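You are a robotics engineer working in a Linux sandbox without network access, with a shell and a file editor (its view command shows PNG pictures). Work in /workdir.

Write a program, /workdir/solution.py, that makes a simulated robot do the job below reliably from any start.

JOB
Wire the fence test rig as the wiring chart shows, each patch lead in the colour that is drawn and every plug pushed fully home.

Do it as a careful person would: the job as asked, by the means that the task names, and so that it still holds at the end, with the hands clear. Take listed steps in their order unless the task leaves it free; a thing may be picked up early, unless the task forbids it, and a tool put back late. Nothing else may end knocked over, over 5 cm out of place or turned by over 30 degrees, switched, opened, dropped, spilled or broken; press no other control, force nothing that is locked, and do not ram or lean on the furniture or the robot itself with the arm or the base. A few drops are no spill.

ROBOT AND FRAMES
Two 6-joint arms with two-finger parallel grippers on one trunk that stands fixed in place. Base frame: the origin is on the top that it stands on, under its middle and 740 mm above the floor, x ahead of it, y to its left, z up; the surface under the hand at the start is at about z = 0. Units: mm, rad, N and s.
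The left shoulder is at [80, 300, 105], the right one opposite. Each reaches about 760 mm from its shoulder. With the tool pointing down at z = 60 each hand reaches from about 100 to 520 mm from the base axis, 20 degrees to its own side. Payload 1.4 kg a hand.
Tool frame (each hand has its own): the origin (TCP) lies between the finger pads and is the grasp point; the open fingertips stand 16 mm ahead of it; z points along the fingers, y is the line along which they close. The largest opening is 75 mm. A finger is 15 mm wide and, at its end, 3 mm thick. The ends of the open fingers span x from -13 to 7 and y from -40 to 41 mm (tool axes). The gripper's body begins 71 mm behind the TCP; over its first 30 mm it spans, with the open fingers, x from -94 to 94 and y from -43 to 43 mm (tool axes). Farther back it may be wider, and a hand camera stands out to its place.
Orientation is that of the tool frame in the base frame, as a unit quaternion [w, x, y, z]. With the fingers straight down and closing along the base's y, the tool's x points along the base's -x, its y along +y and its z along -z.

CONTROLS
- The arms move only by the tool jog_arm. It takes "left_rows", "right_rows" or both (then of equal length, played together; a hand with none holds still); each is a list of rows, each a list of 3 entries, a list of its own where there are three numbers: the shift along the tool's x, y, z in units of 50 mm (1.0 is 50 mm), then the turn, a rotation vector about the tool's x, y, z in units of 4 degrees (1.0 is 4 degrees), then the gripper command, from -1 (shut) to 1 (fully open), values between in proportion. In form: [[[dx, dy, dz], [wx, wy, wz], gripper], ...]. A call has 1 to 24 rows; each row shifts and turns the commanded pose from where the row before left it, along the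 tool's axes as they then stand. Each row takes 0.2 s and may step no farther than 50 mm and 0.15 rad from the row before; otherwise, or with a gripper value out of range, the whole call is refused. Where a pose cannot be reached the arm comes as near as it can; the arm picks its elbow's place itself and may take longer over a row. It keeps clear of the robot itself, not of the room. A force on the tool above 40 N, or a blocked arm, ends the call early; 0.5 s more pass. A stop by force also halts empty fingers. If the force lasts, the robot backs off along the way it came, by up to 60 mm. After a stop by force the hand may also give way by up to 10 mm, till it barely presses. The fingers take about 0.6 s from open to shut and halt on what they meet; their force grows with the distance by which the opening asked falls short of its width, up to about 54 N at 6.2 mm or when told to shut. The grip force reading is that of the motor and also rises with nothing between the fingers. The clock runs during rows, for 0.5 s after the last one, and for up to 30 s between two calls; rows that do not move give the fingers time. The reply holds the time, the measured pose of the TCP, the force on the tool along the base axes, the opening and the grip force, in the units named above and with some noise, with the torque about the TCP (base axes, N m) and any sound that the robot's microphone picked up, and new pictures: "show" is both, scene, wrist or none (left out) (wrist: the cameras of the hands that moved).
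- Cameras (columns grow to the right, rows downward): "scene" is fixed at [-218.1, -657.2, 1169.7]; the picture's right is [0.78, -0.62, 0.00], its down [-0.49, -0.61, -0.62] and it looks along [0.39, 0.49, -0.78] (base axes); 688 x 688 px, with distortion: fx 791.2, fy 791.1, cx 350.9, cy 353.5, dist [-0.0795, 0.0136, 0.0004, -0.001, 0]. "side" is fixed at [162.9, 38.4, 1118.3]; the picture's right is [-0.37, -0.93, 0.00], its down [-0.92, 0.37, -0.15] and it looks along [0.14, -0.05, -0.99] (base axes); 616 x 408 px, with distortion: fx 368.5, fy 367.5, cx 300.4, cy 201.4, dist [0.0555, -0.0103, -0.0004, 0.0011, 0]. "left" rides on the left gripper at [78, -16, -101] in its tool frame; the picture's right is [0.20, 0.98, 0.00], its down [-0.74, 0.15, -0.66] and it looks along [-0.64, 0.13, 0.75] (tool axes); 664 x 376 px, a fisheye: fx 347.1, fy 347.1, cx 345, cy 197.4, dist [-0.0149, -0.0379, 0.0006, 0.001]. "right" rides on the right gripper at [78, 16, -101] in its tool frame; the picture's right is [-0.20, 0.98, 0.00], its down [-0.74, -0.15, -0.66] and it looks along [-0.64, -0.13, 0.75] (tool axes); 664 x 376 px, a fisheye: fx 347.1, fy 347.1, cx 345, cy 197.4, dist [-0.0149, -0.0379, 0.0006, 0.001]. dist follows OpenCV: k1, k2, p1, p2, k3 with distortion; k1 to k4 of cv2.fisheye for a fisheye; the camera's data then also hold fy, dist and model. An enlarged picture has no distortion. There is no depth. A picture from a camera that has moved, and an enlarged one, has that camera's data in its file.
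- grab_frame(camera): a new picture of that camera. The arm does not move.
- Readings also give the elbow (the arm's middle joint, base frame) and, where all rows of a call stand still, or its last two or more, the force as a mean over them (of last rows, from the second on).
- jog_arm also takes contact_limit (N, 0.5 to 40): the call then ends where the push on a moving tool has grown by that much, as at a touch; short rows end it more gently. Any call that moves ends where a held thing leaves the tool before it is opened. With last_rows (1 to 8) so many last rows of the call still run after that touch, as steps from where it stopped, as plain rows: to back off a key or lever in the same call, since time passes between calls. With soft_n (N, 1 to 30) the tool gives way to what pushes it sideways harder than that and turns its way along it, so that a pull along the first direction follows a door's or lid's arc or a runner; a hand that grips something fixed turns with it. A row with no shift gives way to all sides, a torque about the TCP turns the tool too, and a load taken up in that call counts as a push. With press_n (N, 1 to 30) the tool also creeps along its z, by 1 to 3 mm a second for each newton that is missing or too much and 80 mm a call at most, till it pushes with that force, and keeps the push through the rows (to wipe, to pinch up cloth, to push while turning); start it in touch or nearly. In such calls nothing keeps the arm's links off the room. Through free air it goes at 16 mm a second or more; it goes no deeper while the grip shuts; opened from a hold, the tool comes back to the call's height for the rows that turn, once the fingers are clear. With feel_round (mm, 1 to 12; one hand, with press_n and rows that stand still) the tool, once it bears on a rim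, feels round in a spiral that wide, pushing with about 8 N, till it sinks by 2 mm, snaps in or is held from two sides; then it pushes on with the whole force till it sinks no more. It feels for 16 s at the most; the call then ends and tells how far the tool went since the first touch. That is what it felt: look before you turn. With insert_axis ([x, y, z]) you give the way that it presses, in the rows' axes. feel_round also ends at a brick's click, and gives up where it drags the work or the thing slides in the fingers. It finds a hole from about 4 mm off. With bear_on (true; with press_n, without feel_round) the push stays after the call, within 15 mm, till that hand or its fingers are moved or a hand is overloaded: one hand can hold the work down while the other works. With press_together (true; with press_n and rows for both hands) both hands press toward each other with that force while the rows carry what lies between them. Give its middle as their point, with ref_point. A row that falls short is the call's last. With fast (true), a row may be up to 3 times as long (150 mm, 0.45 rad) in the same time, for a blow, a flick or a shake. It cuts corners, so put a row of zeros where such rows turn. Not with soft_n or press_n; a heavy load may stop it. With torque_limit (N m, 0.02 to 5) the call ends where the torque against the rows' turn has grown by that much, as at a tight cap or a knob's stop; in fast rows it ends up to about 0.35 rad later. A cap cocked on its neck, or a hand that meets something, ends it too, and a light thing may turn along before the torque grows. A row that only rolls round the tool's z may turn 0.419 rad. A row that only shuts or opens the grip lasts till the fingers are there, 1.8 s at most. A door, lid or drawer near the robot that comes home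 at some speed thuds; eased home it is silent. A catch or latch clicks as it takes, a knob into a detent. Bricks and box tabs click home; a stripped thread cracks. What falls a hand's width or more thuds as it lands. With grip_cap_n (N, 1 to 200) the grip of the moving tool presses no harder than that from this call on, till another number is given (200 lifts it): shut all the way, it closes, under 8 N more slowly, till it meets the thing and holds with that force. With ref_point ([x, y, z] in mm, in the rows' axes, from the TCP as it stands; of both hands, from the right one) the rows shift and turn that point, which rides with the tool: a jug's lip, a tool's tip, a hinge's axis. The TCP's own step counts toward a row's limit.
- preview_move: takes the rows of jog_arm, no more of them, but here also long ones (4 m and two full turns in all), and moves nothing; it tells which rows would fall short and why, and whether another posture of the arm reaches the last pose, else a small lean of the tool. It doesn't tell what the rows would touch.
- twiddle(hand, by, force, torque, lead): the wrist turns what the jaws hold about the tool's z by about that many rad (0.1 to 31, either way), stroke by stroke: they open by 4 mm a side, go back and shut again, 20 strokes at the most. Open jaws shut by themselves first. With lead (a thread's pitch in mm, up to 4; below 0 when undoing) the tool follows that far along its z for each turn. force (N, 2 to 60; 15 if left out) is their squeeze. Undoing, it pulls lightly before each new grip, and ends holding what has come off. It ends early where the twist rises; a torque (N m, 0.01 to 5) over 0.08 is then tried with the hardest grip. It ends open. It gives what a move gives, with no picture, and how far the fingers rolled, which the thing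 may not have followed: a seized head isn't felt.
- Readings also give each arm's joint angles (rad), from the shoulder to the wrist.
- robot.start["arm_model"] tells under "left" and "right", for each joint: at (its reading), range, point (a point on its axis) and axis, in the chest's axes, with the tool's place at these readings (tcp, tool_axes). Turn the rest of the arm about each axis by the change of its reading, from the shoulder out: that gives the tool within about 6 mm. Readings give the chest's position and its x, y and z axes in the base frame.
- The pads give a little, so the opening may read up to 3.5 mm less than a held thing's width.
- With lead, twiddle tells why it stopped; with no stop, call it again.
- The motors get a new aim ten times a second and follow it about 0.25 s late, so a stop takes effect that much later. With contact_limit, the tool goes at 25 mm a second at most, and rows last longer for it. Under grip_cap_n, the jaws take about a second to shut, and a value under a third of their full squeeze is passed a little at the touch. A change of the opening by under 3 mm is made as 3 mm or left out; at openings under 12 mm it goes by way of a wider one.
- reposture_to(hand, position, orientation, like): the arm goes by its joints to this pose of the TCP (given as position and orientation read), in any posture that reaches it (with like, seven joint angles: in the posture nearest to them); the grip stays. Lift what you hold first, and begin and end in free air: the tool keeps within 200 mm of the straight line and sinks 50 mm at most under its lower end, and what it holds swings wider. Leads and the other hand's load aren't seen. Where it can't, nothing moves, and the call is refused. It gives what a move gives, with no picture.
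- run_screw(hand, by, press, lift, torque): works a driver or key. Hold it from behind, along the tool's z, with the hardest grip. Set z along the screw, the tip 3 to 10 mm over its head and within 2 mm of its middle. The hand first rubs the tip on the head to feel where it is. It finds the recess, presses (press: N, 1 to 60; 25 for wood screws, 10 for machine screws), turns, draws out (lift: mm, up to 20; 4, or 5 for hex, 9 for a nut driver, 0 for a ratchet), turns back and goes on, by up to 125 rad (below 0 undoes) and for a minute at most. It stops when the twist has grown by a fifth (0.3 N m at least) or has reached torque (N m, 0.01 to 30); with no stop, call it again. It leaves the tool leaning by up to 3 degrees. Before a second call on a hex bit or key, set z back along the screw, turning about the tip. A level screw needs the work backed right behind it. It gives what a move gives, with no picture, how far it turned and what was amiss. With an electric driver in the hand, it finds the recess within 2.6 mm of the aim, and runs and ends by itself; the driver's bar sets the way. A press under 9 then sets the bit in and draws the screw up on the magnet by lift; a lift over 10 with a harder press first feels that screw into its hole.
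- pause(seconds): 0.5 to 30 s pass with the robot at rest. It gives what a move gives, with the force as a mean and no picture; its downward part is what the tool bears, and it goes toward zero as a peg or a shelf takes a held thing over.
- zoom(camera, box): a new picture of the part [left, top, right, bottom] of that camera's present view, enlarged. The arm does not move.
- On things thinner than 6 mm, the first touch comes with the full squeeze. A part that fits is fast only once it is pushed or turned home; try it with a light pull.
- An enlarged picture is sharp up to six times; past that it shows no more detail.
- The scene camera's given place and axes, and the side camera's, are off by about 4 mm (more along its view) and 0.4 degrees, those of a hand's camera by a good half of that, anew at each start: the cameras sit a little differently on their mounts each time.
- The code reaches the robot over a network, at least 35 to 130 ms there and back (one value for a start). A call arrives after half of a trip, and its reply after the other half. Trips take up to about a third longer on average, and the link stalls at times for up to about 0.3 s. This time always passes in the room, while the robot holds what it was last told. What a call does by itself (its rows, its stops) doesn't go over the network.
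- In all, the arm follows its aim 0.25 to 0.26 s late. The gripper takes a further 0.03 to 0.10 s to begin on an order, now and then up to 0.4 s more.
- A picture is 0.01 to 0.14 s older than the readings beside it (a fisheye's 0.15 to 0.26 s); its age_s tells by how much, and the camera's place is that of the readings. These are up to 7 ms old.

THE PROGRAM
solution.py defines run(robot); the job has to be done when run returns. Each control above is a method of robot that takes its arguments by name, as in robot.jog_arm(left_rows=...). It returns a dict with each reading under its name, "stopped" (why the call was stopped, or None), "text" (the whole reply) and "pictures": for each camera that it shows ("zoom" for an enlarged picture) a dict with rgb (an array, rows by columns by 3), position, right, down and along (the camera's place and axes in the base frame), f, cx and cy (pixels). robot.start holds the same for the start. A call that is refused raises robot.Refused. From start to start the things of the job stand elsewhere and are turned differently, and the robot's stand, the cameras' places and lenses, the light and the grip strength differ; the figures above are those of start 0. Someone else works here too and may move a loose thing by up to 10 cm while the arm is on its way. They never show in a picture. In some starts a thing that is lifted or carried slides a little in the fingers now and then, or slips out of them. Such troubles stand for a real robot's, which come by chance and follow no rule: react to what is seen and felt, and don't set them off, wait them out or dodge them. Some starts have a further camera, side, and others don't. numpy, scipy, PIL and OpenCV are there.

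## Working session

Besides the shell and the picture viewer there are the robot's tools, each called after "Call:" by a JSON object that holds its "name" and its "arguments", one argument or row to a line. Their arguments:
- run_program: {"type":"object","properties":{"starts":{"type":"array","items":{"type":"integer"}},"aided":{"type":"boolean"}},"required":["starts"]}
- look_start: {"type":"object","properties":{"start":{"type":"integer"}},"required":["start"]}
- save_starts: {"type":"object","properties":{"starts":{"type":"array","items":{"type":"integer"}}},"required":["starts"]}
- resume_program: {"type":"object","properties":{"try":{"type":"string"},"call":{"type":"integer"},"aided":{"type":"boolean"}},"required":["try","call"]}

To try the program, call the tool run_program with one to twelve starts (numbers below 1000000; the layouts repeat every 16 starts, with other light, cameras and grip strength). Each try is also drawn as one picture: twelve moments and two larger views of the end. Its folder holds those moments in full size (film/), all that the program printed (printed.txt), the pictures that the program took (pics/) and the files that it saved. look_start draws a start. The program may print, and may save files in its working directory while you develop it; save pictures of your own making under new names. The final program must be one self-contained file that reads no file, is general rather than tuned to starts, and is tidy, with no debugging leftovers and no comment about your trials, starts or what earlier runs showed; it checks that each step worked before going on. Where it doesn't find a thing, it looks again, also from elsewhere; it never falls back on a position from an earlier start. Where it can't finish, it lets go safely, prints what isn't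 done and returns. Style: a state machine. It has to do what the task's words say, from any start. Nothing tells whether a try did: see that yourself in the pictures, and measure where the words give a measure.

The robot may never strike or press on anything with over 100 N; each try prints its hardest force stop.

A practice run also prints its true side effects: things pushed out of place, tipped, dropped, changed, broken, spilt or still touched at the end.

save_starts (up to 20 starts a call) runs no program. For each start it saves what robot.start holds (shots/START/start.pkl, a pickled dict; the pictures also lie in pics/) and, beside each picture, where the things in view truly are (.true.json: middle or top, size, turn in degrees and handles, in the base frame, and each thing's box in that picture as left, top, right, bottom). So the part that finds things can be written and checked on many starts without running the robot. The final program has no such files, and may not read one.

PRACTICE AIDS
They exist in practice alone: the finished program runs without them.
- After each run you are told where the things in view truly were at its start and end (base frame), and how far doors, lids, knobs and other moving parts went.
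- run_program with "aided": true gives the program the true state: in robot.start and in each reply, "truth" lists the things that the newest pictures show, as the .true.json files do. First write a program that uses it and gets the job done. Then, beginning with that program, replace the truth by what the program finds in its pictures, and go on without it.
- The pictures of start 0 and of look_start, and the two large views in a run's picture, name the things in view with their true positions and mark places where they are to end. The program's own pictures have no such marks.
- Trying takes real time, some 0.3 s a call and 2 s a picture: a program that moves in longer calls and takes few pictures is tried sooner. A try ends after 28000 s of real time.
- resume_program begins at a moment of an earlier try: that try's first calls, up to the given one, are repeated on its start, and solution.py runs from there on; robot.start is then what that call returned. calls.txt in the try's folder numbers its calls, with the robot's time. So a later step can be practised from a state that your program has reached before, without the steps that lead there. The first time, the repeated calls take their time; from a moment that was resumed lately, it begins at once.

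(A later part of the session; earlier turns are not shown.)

View /workdir/v/a.jpg

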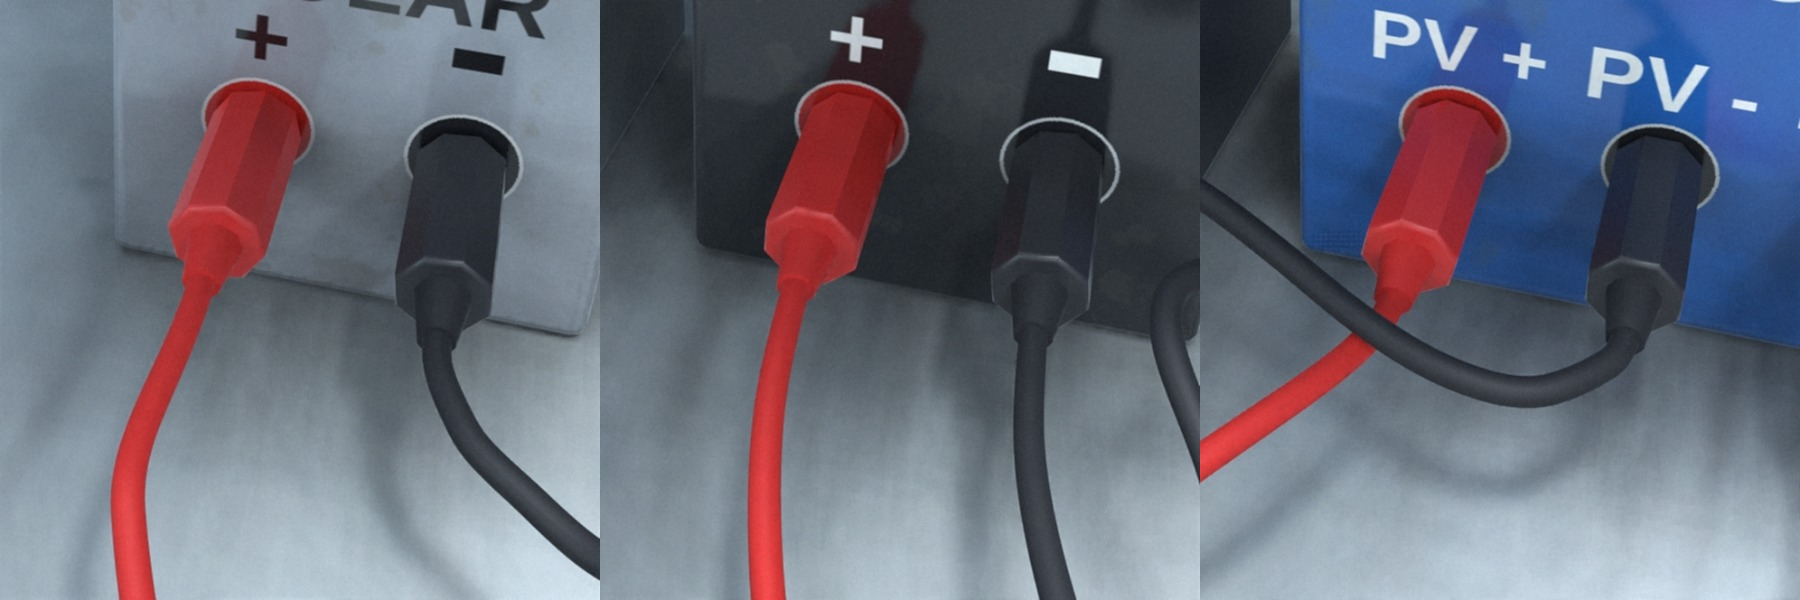

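```bash
cd /workdir; wc -l src/*.py; cat src/m8_job.py
```

```text
   217 src/m1_geom.py
   340 src/m2_rig.py
   253 src/m3_bench.py
   208 src/m4_fit.py
   242 src/m5_arms.py
   101 src/m6_leads.py
   484 src/m7_plan.py
   504 src/m8_job.py
  2349 total


# ---------------------------------------------------------------- the job, as a state machine

class State(enum.Enum):
    CALIBRATE = enum.auto()
    SURVEY = enum.auto()
    CHOOSE = enum.auto()
    INSPECT = enum.auto()
    GRASP = enum.auto()
    AIM = enum.auto()
    SEEK = enum.auto()
    PRESS = enum.auto()
    RELEASE = enum.auto()
    RELAY = enum.auto()
    LAY_DOWN = enum.auto()
    TUG = enum.auto()
    CHECK = enum.auto()
    RESEAT = enum.auto()
    RECOVER = enum.auto()
    FINISH = enum.auto()
    DONE = enum.auto()


class Job:
    """One method for each state; each returns the next state."""
    SEARCH_POSES = [  # of the left hand (x, y, z, heading, tilt), mirrored for the right
        (240, 130, 140, -0.3, 0.5), (260, 60, 120, -0.1, 0.45), (220, 220, 170, -0.6, 0.5), (200, 120, 170, 0., 0.6),
        (280, 100, 150, 0.3, 0.4), (280, 100, 150, -0.7, 0.4)]
    CALIBRATION_POSES = [  # of the left hand (distance from the rig, y, z, heading, tilt, roll)
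        (190, 40, 90, -0.5, 0.7, -0.43), (110, 40, 90, 0., 0., 0.), (110, 170, 90, -0.5, 0.35, 0.43),
        (270, 170, 160, 0., 0.7, -0.43), (110, 170, 90, 0.5, 0.7, -0.43), (110, 170, 90, 0.5, 0.7, 0.43),
        (110, 300, 90, -0.5, 0.7, -0.43), (90, 250, 70, 0., 0.7, 0.)]
    ENOUGH = 0.55  # a view's worth at which the bench is seen well
    RECOVERIES = 12  # stopped moves after which the job is given up

    def __init__(self, robot):
        self.cell = Cell(robot)
        self.calibration = self.cell.calibration
        self.bench = self.planner = self.move = self.arm = self.hole = self.line = None
        self.posts, self.leads, self.doubtful, self.checked = [], [], [], False
        self.moves = self.searches = self.unseen = self.recoveries = self.attempts = self.regrasps = 0

    @property
    def rig(self):
        return self.calibration.rig

    def run(self, state=State.CALIBRATE):
        while state is not State.DONE:
            try:
                state = getattr(self, state.name.lower())()
            except (Blocked, self.cell.robot.Refused) as trouble:
                print('%s: %s' % (state.name.lower(), trouble))
                self.recoveries += 1
                state = State.DONE if state is State.FINISH else State.RECOVER

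    # -------- getting to know the rig

    def calibrate(self):
        if not all(self.find_rig(arm) and self.calibrate_arm(arm) for arm in self.cell.arms.values()):
            print('The rig was not found.')
            return State.FINISH
        for view in list(self.calibration.sightings):
            self.calibration.note(view, measure_sockets(view, self.calibration.rig, 3.))
        self.calibration.solve()
        self.bench = Bench(self.calibration, self.cell.filled)
        self.posts = list(self.survey_posts())
        self.planner = Planner(self.cell, self.bench, np.max([worth for _, _, _, worth in self.posts], 0))
        return State.SURVEY

    def find_rig(self, arm):
        """Looks about until this arm's camera has seen the charge controller twice."""
        count = 0
        for x, y, z, heading, tilt in self.SEARCH_POSES:
            q = self.cell.reach(arm.hand, np.array([x, y * arm.side, z]), tool_axes(heading * arm.side, tilt),
                                WIDE_OPEN, 20.)
            if q is not None and count < 2:
                self.cell.travel(arm, q)
                view = self.cell.look(arm)
                self.calibration.note(view, find_controller(view))
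                count += view in self.calibration.sightings
        if count:
            if self.calibration.rig is None:
                self.calibration.guess_rig()
            self.calibration.solve(1.5)
        return count > 0

    def calibrate_arm(self, arm):
        """Measures the sockets from many sides, and the fingertips in the same pictures."""
        calibration = self.calibration
        views = [view for view in calibration.sightings if view.hand == arm.hand]
        for view in views:
            calibration.note(view, measure_sockets(view, calibration.rig, 8.))
        calibration.solve(0.3)
        for distance, y, z, heading, tilt, roll in self.CALIBRATION_POSES:
            rot = tool_axes(heading * arm.side, 0.) @ turn([-roll * arm.side, 0., 0.]) @ turn([0., -tilt, 0.])
            face = calibration.rig.socket('BAT -')[0]
            choices = [self.cell.reach(arm.hand, np.array([face - distance - back, y * arm.side, z + back / 2]), rot,
                                       WIDE_OPEN, 30.) for back in (0., 25., 50.)]
            for q in [q for q in choices if q is not None][:1]:
                self.cell.travel(arm, q)
                views.append(self.cell.look(arm))
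                calibration.note(views[-1], measure_sockets(views[-1], calibration.rig, 10.))
                calibration.solve(0.3)
        tips = [find_fingertip([calibration.place(view) for view in views], side) for side in (-1, 1)]
        calibration.fingertips += [(arm.hand,) + tip for tip in tips if tip is not None]
        return calibration.solve(0.3) < 0.02 and sum(view in calibration.sightings for view in views) >= 4

    # -------- finding the leads

    def survey_posts(self):
        """Poses to look at the bench from, each with the worth of its view; far out, the hand has to lean."""
        grid = itertools.product(HANDS, range(-140, 360, 70), range(-60, 660, 90), (-0.9, 0., 0.9))
        for hand, depth, y, heading in grid:
            position = np.array([self.rig.origin[0] - depth, y * self.cell.arms[hand].side, 160.])
            for tilt in (0.1, 0.3, 0.55) if depth <= 70 else (0.1,):
                q = self.cell.reach(hand, position, tool_axes(heading, tilt), PICK_OPENING, 25.)
                if q is not None and self.bench.in_zone(position):
                    worth = self.bench.worth(self.cell.imagine(hand, q, PICK_OPENING), Bench.COARSE)
                    yield hand, q, position, cv2.erode(worth, np.ones((3, 3)))
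                    break

    def survey(self):
        """Takes pictures from above until the parts of the bench that may have changed are seen."""
        posts, wanted = list(self.posts), np.maximum(self.bench.interest, 0.4 * (self.searches > 1))
        random = np.random.default_rng(self.moves + self.searches)
        luck = list(random.uniform(1. if self.searches < 2 else 0.5, 1., len(posts)))
        while posts:
            quality = cv2.resize(self.bench.quality, wanted.shape[::-1], interpolation=cv2.INTER_AREA)
            need = wanted * (1 - quality / 0.6)
            gains = np.array([(need * np.maximum(np.minimum(worth, self.ENOUGH) - quality, 0)).sum()
                              for _, _, _, worth in posts])
            if gains.max() < (3.5 if self.searches else 11.):
                break
            ways = np.array([np.linalg.norm(self.cell.arms[hand].pose[0] - position) + 300 * self.cell.arms[hand].parked
                             for hand, _, position, _ in posts])
            best = int(np.argmax(gains * luck / (1 + ways / 700)))
            (hand, q, _, _), _ = posts.pop(best), luck.pop(best)
            try:
                self.cell.travel(self.cell.arms[hand], q, PICK_OPENING)
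            except NoWay:
                continue
            self.bench.add(self.steadied(self.cell.look(self.cell.arms[hand])), 0.58 if self.searches < 3 else 0.45)
        return State.CHOOSE

    def steadied(self, view):
        """Uses the sockets in a view to better the calibration and the view's own pose."""
        sockets = measure_sockets(view, self.rig, 7., self.cell.filled)
        if len(sockets) > 2 and len(self.calibration.sightings) < 44:
            self.calibration.note(view, sockets)
            self.calibration.solve(rounds=2)
        self.calibration.refine(view, sockets)
        return view

    def choose(self):
        """Pairs the plugs up and picks the next move; looks harder first if some have gone missing."""
        if self.moves >= 70 or len(self.cell.filled) == len(SOCKETS):
            return State.FINISH if self.checked or self.moves >= 70 else State.CHECK
        if self.cell.pops:
            return State.CHECK
        found = [lead for colour in COLOURS for lead in find_leads(self.bench, colour, self.leads)]
        unseen = len(SOCKETS) - len(self.cell.filled) - sum(len(lead.loose) for lead in found)
        self.move = self.planner.choose(found) if unseen <= self.unseen or self.searches > 1 else None
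        if self.move is None:
            self.searches += 1
            if self.searches > 1:
                self.bench.forget()
            return State.SURVEY if self.searches <= 4 else State.FINISH
        self.leads, self.arm, self.unseen = found, self.cell.arms[self.move.grip.hand], unseen
        self.moves, self.searches, self.attempts, self.checked = self.moves + 1, 0, 0, False
        return State.INSPECT if self.move.piece is None else State.TUG

    def disturbed(self, margin=55.):
        """Forgets the part of the bench that the present move may have changed."""
        move, hand = self.move, self.arm.pose[0][None]
        before = np.vstack([move.lead.outline] + [end_point(self.rig, end) for end in move.lead.ends])
        if move.landing is None:
            self.bench.forget(np.vstack([before, hand, hand - 190 * self.rig.axes[:, 0]]), margin)
        else:
            touching = [lead.outline for lead in self.leads if beyond(lead.outline, before).min() < 10]
            self.bench.forget(np.vstack(touching + [before]), margin)
            self.bench.forget(np.vstack([move.landing.outline, hand]), margin + 25.)
            self.bench.expect(move.landing.outline)

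    def setback(self, what):
        print('%s %s plug' % (what, self.move.plug.colour))
        self.planner.setbacks.append(self.move.plug.position)
        self.bench.forget(self.move.lead.outline, 110.)
        return State.SURVEY

    # -------- picking a plug up

    def inspect(self):
        """Hovers over the plug and measures how it lies."""
        move, arm = self.move, self.arm
        position, rot = move.grip.pose(move.plug)
        self.cell.travel(arm, self.cell.reach(arm.hand, position + HOVER * UP, rot, PICK_OPENING, 0.), PICK_OPENING)
        arm.settle(position + HOVER * UP, rot)
        view = self.cell.look(arm, move.plug.around((-30, 0, 32), (-21, 21)))
        plug = fit_plug(view, move.plug, (3.5, 3., 2., 0.2, 0.06, 0.09))
        if plug.score < 0.82:
            plug = max(plug, search_plug(view, move.plug), key=lambda fit: fit.score)
        if plug.score < 0.66 or not shows_colour(view, plug):
            return self.setback('Could not make out a')
        plug.position[2] = max(REST_HEIGHT, plug.position[2] - 1.2)
        awry = abs(wrap(plug.heading - move.plug.heading)) > 0.5 or not self.planner.can_grasp(move.grip, plug)
        buried = crossed(view, plug) and not self.planner.troubles(plug)
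        move.lead.ends[move.end] = plug
        if awry or buried:
            self.planner.setbacks += [plug.position] * (3 if buried else 1)
            self.bench.correct(plug)
            return State.CHOOSE
        pitch = math.asin(plug.axes[2, 0])
        for share in (1., 0.7, 0.4) if move.socket and move.grip == Grip(arm.hand) and abs(pitch) > 0.2 else ():
            leaning = Grip(arm.hand, PLUGGING_TILT + share * pitch)  # a plug tipped by a cable is taken as it lies
            if self.planner.can_grasp(leaning, plug):
                move.grip = leaning
                return State.INSPECT
        return State.GRASP

    def grasp(self):
        """Takes the plug, and draws its pin out from under any cable before it is lifted."""
        move, arm = self.move, self.arm
        position, rot = move.grip.pose(move.plug, 0.8 + 3.7 * (self.planner.troubles(move.plug) % 2))
        arm.slide(position + 19 * UP, rot, 2)
        arm.slide(position, rot, 4, 2)
        short = position[2] - arm.pose[0][2]
        if short < -3.:  # a finger rests on a cable
            arm.slide(position + 1.5 * short * UP, rot, 2, 2)
            position[2] = max(position[2], arm.pose[0][2] - 1.)
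            arm.slide(position, rot, 2)
        lying = move.plug.into(*arm.pose)
        if not (arm.grip(0.) and self.holding()):
            arm.grip(PICK_OPENING - 4)
            arm.slide(position + HOVER * UP, rot, 3)
            return self.setback('Got no clean hold of a')
        pin = unit(lying.axes[:, 0] * [1, 0, 1])
        squared = np.array([pin, [0, 1, 0], np.cross(pin, [0, 1, 0])]).T
        arm.held = Plug(lying.colour, lying.position * [1, 0, 1], squared)
        clear = position - 18 * level(move.plug.heading) + 2 * UP
        if self.cell.reach(arm.hand, clear, rot, 14., 3.) is not None:
            arm.slide(clear, rot, 3)
        return State.AIM if move.socket else State.RELAY if move.flight else State.LAY_DOWN

    def holding(self):
        return 12.2 < self.arm.width < 15.2

    # -------- plugging it in

    def tip(self):
        """The held pin's tip from the hole, in the rig's axes."""
        return (self.arm.held.out_of(*self.arm.pose).at(PIN_END) - self.hole) @ self.rig.axes

    def joints_at(self, offset):
        return self.arm.joints_for(*plugging_pose(self.arm.held, self.rig, self.hole, offset))

    def aim(self):
        """Holds the pin before the socket and measures both in one picture."""
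        arm, name = self.arm, self.move.socket
        self.attempts += 1
        self.hole = self.rig.socket(name) if self.attempts == 1 else self.hole
        pose = plugging_pose(arm.held, self.rig, self.hole, (-10., 0., 0.))
        goal = self.cell.reach(arm.hand, *pose, 14., 3.)
        if self.attempts > 6 or goal is None or self.cell.reach(
                arm.hand, *plugging_pose(arm.held, self.rig, self.hole, (SEATED, 0., 0.)), 14., 1.) is None:
            self.planner.setbacks.append(self.move.plug.position)
            return State.LAY_DOWN
        if self.attempts == 1:
            self.cell.travel(arm, goal)
        else:
            arm.slide(*pose, 3, 0)
        arm.settle(*pose)
        if not self.holding():
            return State.RECOVER
        gaps = {each: abs(SOCKETS[each][0] - SOCKETS[name][0]) + (each in self.cell.filled) for each in SOCKETS}
        names = sorted(gaps, key=gaps.get)[:2]
        guess = arm.held.out_of(*arm.pose)
        view = self.cell.look(arm, np.vstack([centre + box_corners((0,), (-15, 15), (-15, 15)) for centre in (
            guess.at(-BODY_HALF), self.rig.socket(names[0]), self.rig.socket(names[1]))]))
        plug = fit_held(view, guess)
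        if plug.score > 0.5:
            arm.held = plug.into(view.tcp, view.tool)
        by_middle = 2. < (tool_axes(0., PLUGGING_TILT) @ arm.held.position)[0] < 19.
        if self.regrasps < 2 and (plug.score < 0.66 or not by_middle):
            self.regrasps += 1
            return State.LAY_DOWN
        if plug.score <= 0.5:
            return State.AIM
        self.hole = self.rig.socket(name) + socket_shift(view, self.rig, names, plug)
        turned = np.linalg.norm(turn_vector(plugging_pose(arm.held, self.rig, self.hole, 0 * UP)[1] @ pose[1].T))
        return State.SEEK if np.linalg.norm(self.tip()[1:]) < 5. and turned < 0.06 else State.AIM

    def seek(self):
        """Wipes the pin lightly over the socket in a spiral, and feels whether it has sunk in."""
        wide = 3.2 + 0.4 * self.attempts
        self.arm.glide([self.joints_at((depth, 0., 0.)) for depth in (-8., -6., -4., -4.)])
        spiral = [(1., radius * math.cos(0.9 * k), radius * math.sin(0.9 * k))
                  for k, radius in enumerate(np.linspace(0.6, wide, 21))]
        offsets = [(-2., 0., 0.), (0., 0., 0.), (1., 0., 0.)] + spiral
        self.arm.glide([self.joints_at(offset) for offset in offsets], [0., 0., 1.] + [2.] * len(spiral))
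        self.cell.heard, self.line = '', self.tip()[1:]
        if self.push((10., 10., 2), (10., 10., 2)) and self.tip()[0] > 5.:
            return State.PRESS
        return self.draw_back()

    def push(self, *strokes):
        """Moves the pin along the socket's axis by strokes of (depth, force, rows). False if it was stopped."""
        commands = [self.arm.aim]
        for depth, force, rows in strokes:
            q = self.joints_at(np.r_[depth, self.line])
            commands += list(np.linspace(commands[-1], q + self.arm.push_offset(q, force), rows + 1)[1:])
        return self.arm.send(commands[1:])

    def draw_back(self):
        """Draws the pin out again with a light pull. A plug that withstands it is home already."""
        self.push((5., 0., 2), (-6., -3., 3), (-12., 0., 2), (-12., 0., 1))
        if self.holding() and self.tip()[0] > SEATED - 5.:
            self.push((SEATED, 0., 5), (SEATED, 0., 1))
            return State.RELEASE
        return State.AIM if self.holding() else State.RECOVER

    def press(self):
        """Pushes and eases off, each time harder, until the plug is heard to snap home."""
        for force in np.array([26., 30., 34.]) + min(2. * self.attempts - 2., 5.):
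            ran = self.push((12., force, 4), (12., force, 2), (SEATED, 0., 5), (SEATED, 0., 1))
            if 'snap' in self.cell.heard:
                return State.RELEASE
            if not ran or self.tip()[0] < 5.:
                break
        return self.draw_back()

    def release(self):
        """Lets go, and sees in a picture whether the plug stays in its socket."""
        arm, move, (position, rot) = self.arm, self.move, self.arm.pose
        guess, arm.held, self.regrasps = arm.held.out_of(position, rot), None, 0
        arm.grip(24.)
        view = self.cell.look(arm, guess.at(-BODY_HALF) + box_corners((0, 27), (-16, 16), (-16, 16)))
        plug = fit_plug(view, guess, (3., 1.5, 1.5, 0.2, 0.04, 0.04))
        arm.slide(position + 30 * UP - 5 * self.rig.axes[:, 0], rot, 3, 0)
        self.cell.filled.append(move.socket)
        self.planner.laid.clear()
        self.disturbed()
        move.lead.ends[move.end] = move.socket
        if self.doubtful:
            return State.RESEAT
        if plug.score < 0.5 or self.rig.to_rig(plug.at(BODY_HALF))[0] < -4.:
            return State.CHECK
        return State.CHOOSE if len(self.cell.filled) == len(SOCKETS) else State.SURVEY

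    # -------- making sure that the plugs have stayed in

    def check(self):
        """Looks at the seated plugs from above, two at a time, for any that have come out or stand proud."""
        self.cell.pops, self.checked, self.moves = 0, True, self.moves + 1
        for pair in zip(list(SOCKETS)[::2], list(SOCKETS)[1::2]):
            position = self.rig.to_base([-60., -(SOCKETS[pair[0]][0] + SOCKETS[pair[1]][0]) / 2, 110.])
            arm = self.cell.arms[HANDS[int(position[1] < 0)]]
            names = [name for name in pair if name in self.cell.filled]
            q = self.cell.reach(arm.hand, position, tool_axes(self.rig.heading, 0.3), WIDE_OPEN, 5.)
            if names and q is not None:
                self.cell.travel(arm, q, WIDE_OPEN)
                self.check_plugs(arm, names)
        return State.RESEAT

    def check_plugs(self, arm, names):
        homes = [Plug(SOCKETS[name][1], self.rig.socket(name) - BODY_HALF * self.rig.axes[:, 0], self.rig.axes)
                 for name in names]
        view = self.cell.look(arm, np.vstack([home.around((-45, 30), (-18, 18)) for home in homes]))
        for name, home in zip(names, homes):
            plug = fit_plug(view, home, (5., 1.5, 0.7, 0.2, 0.04, 0.04))
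            if plug.score < 0.6 and locate_disc(view, self.rig, name, 5.) is not None:
                self.unplugged(name)
            elif plug.score < 0.5:
                self.doubtful.append((name, home))
            elif protrusion(view, self.rig, name, plug) > 1.5:
                self.doubtful.append((name, plug))

    def unplugged(self, name):
        """Takes note that a plug has left its socket."""
        print('The plug in %s has come out' % name)
        self.cell.filled.remove(name)
        wire = next(wire for wire in CHART if name in wire)
        self.bench.forget(arch(self.rig, wire), 90.)

    def reseat(self):
        """Puts the open fingers round a doubtful plug, to look at it closely and push it home if need be."""
        if not self.doubtful:
            return State.SURVEY if len(self.cell.filled) < len(SOCKETS) else State.CHOOSE
        name, before = self.doubtful.pop()
        wire, self.hole = next(wire for wire in CHART if name in wire), self.rig.socket(name)
        grip = Grip(HANDS[int(self.hole[1] < 0)])
        (position, rot), arm = grip.pose(before), self.cell.arms[grip.hand]
        self.cell.travel(arm, arm.joints_for(position + HOVER * UP, rot), 24.)
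        arm.settle(position + HOVER * UP, rot)
        view = self.cell.look(arm, before.around((-30, 0, 32), (-21, 21)))
        plug = fit_plug(view, before, (4., 2., 1.5, 0.2, 0.06, 0.06))
        if plug.score < 0.5 and (before.score < 0.5 or locate_disc(view, self.rig, name, 5.) is not None):
            self.unplugged(name)
            return State.RESEAT
        if before.score < 0.5 and self.rig.to_rig(plug.at(BODY_HALF))[0] > -2.5:
            return State.RESEAT
        plug = before if plug.score < 0.5 else plug
        arm.slide(*grip.pose(plug), 5, 2)
        self.cell.filled.remove(name)
        spot = Plug(wire[2], self.rig.to_base([-80., -SOCKETS[name][0], REST_HEIGHT]), self.rig.axes)
        lead = Lead(wire[2], [spot if each == name else each for each in wire[:2]], arch(self.rig, wire)[:, :2])
        self.move = Move(lead, wire.index(name), grip, name)
        self.arm, self.attempts, self.checked, self.cell.heard = arm, 2, False, ''
        arm.held = plug.into(*arm.pose)
        arm.grip(0.)
        self.line = self.tip()[1:]
        return State.PRESS if self.holding() else State.RELEASE

    # -------- putting things down

    def relay(self):
        """Hoists the whole lead by the held plug, carries it and folds it down at its new place."""
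        (position, rot), rows = self.arm.pose, self.move.flight
        aside = self.arm.joints_for(position + 22 * UP, rot) - rows[0]
        rows = [q + aside * max(0., 1. - k / 12) for k, q in enumerate(rows)]
        self.arm.glide([(self.arm.joints + rows[0]) / 2] + rows)
        if not self.holding():
            return State.RECOVER
        self.arm.slide(*self.laying_pose(self.move.spot), 4)
        self.let_go()
        self.move.lead.ends, self.move.lead.path = self.move.landing.ends, self.move.landing.path
        return State.SURVEY

    def laying_pose(self, spot):
        held, grip = self.arm.held, self.move.grip
        rot = tool_axes(grip.heading(spot), grip.tilt)
        position = spot.position + (1.5 + BODY_HALF * abs(rot[2] @ held.axes[:, 0])) * UP - rot @ held.position
        return np.maximum(position, [-1e4, -1e4, 1. - (rot @ FINGERTIP)[2]]), rot

    def lay_down(self):
        """Lays the held plug on the move's spot, or on a clear one nearby, or back where it was."""
        arm, move = self.arm, self.move
        heading = self.rig.heading + 0.7 * wrap(move.plug.heading - self.rig.heading)
        spots = self.planner.spots(self.rig.along(arm.pose[0]), heading)
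        for spot in ([] if move.spot is None else [move.spot]) + spots[:60] + [move.plug]:
            position, rot = self.laying_pose(spot)
            over = self.cell.reach(arm.hand, position + 20 * UP, rot, PICK_OPENING, 3.)
            if over is not None and self.cell.reach(arm.hand, position, rot, PICK_OPENING, 2.) is not None:
                self.cell.travel(arm, over)
                arm.slide(position, rot, 4)
                break
        self.let_go()
        return State.SURVEY

    def let_go(self):
        """Opens the fingers wide and lifts them off the plug."""
        arm = self.arm
        laid, arm.held = arm.held.out_of(*arm.pose), None
        arm.grip(DROP_OPENING)
        position, rot = arm.pose
        arm.slide(position + HOVER * UP, rot, 3, 0)
        self.disturbed()
        self.move.lead.ends[self.move.end] = laid
        self.planner.laid.append(laid.position)

    def tug(self):
        """Pinches a cable and draws it away from the boxes."""
        move, arm = self.move, self.arm
        position, rot = move.grip.pose(move.piece, 0.)
        self.planner.setbacks.append(move.piece.position)
        self.cell.travel(arm, self.cell.reach(arm.hand, position + HOVER * UP, rot, PICK_OPENING, 0.), 17.)
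        arm.settle(position + HOVER * UP, rot)
        arm.slide(position, rot, 5, 2)
        arm.grip(0.)
        if arm.width < 6.:
            position, rot = move.grip.pose(move.spot, 12.)
            arm.slide(position, rot, 8)
        arm.grip(17.)
        arm.slide(position + HOVER * UP, rot, 3, 0)
        self.disturbed(80.)
        return State.SURVEY

    # -------- when things go wrong, and the end

    def recover(self):
        """After a drop or a stop: puts a held plug back where it lay, and looks at the whole bench anew."""
        if self.bench is None:
            return State.CALIBRATE if self.recoveries < 3 else State.FINISH
        self.bench.forget()
        if self.arm is not None and self.arm.held is not None:
            self.planner.setbacks.append(self.move.plug.position)
            if self.holding() and self.move.spot is not self.move.plug:
                self.move.spot, self.move.landing = self.move.plug, None
                return State.LAY_DOWN
            print('Lost hold of a %s plug' % self.arm.held.colour)
            self.let_go()
        return State.SURVEY if self.recoveries <= self.RECOVERIES else State.FINISH

    def finish(self):
        for arm in self.cell.arms.values():
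            if not arm.parked:
                self.cell.park(arm)
        undone = ['%s to %s (%s)' % wire for wire in CHART if not set(wire[:2]) <= set(self.cell.filled)]
        print('Not wired: ' + '; '.join(undone) if undone else 'The rig is wired as the chart shows.')
        return State.DONE


def run(robot):
    Job(robot).run()
```

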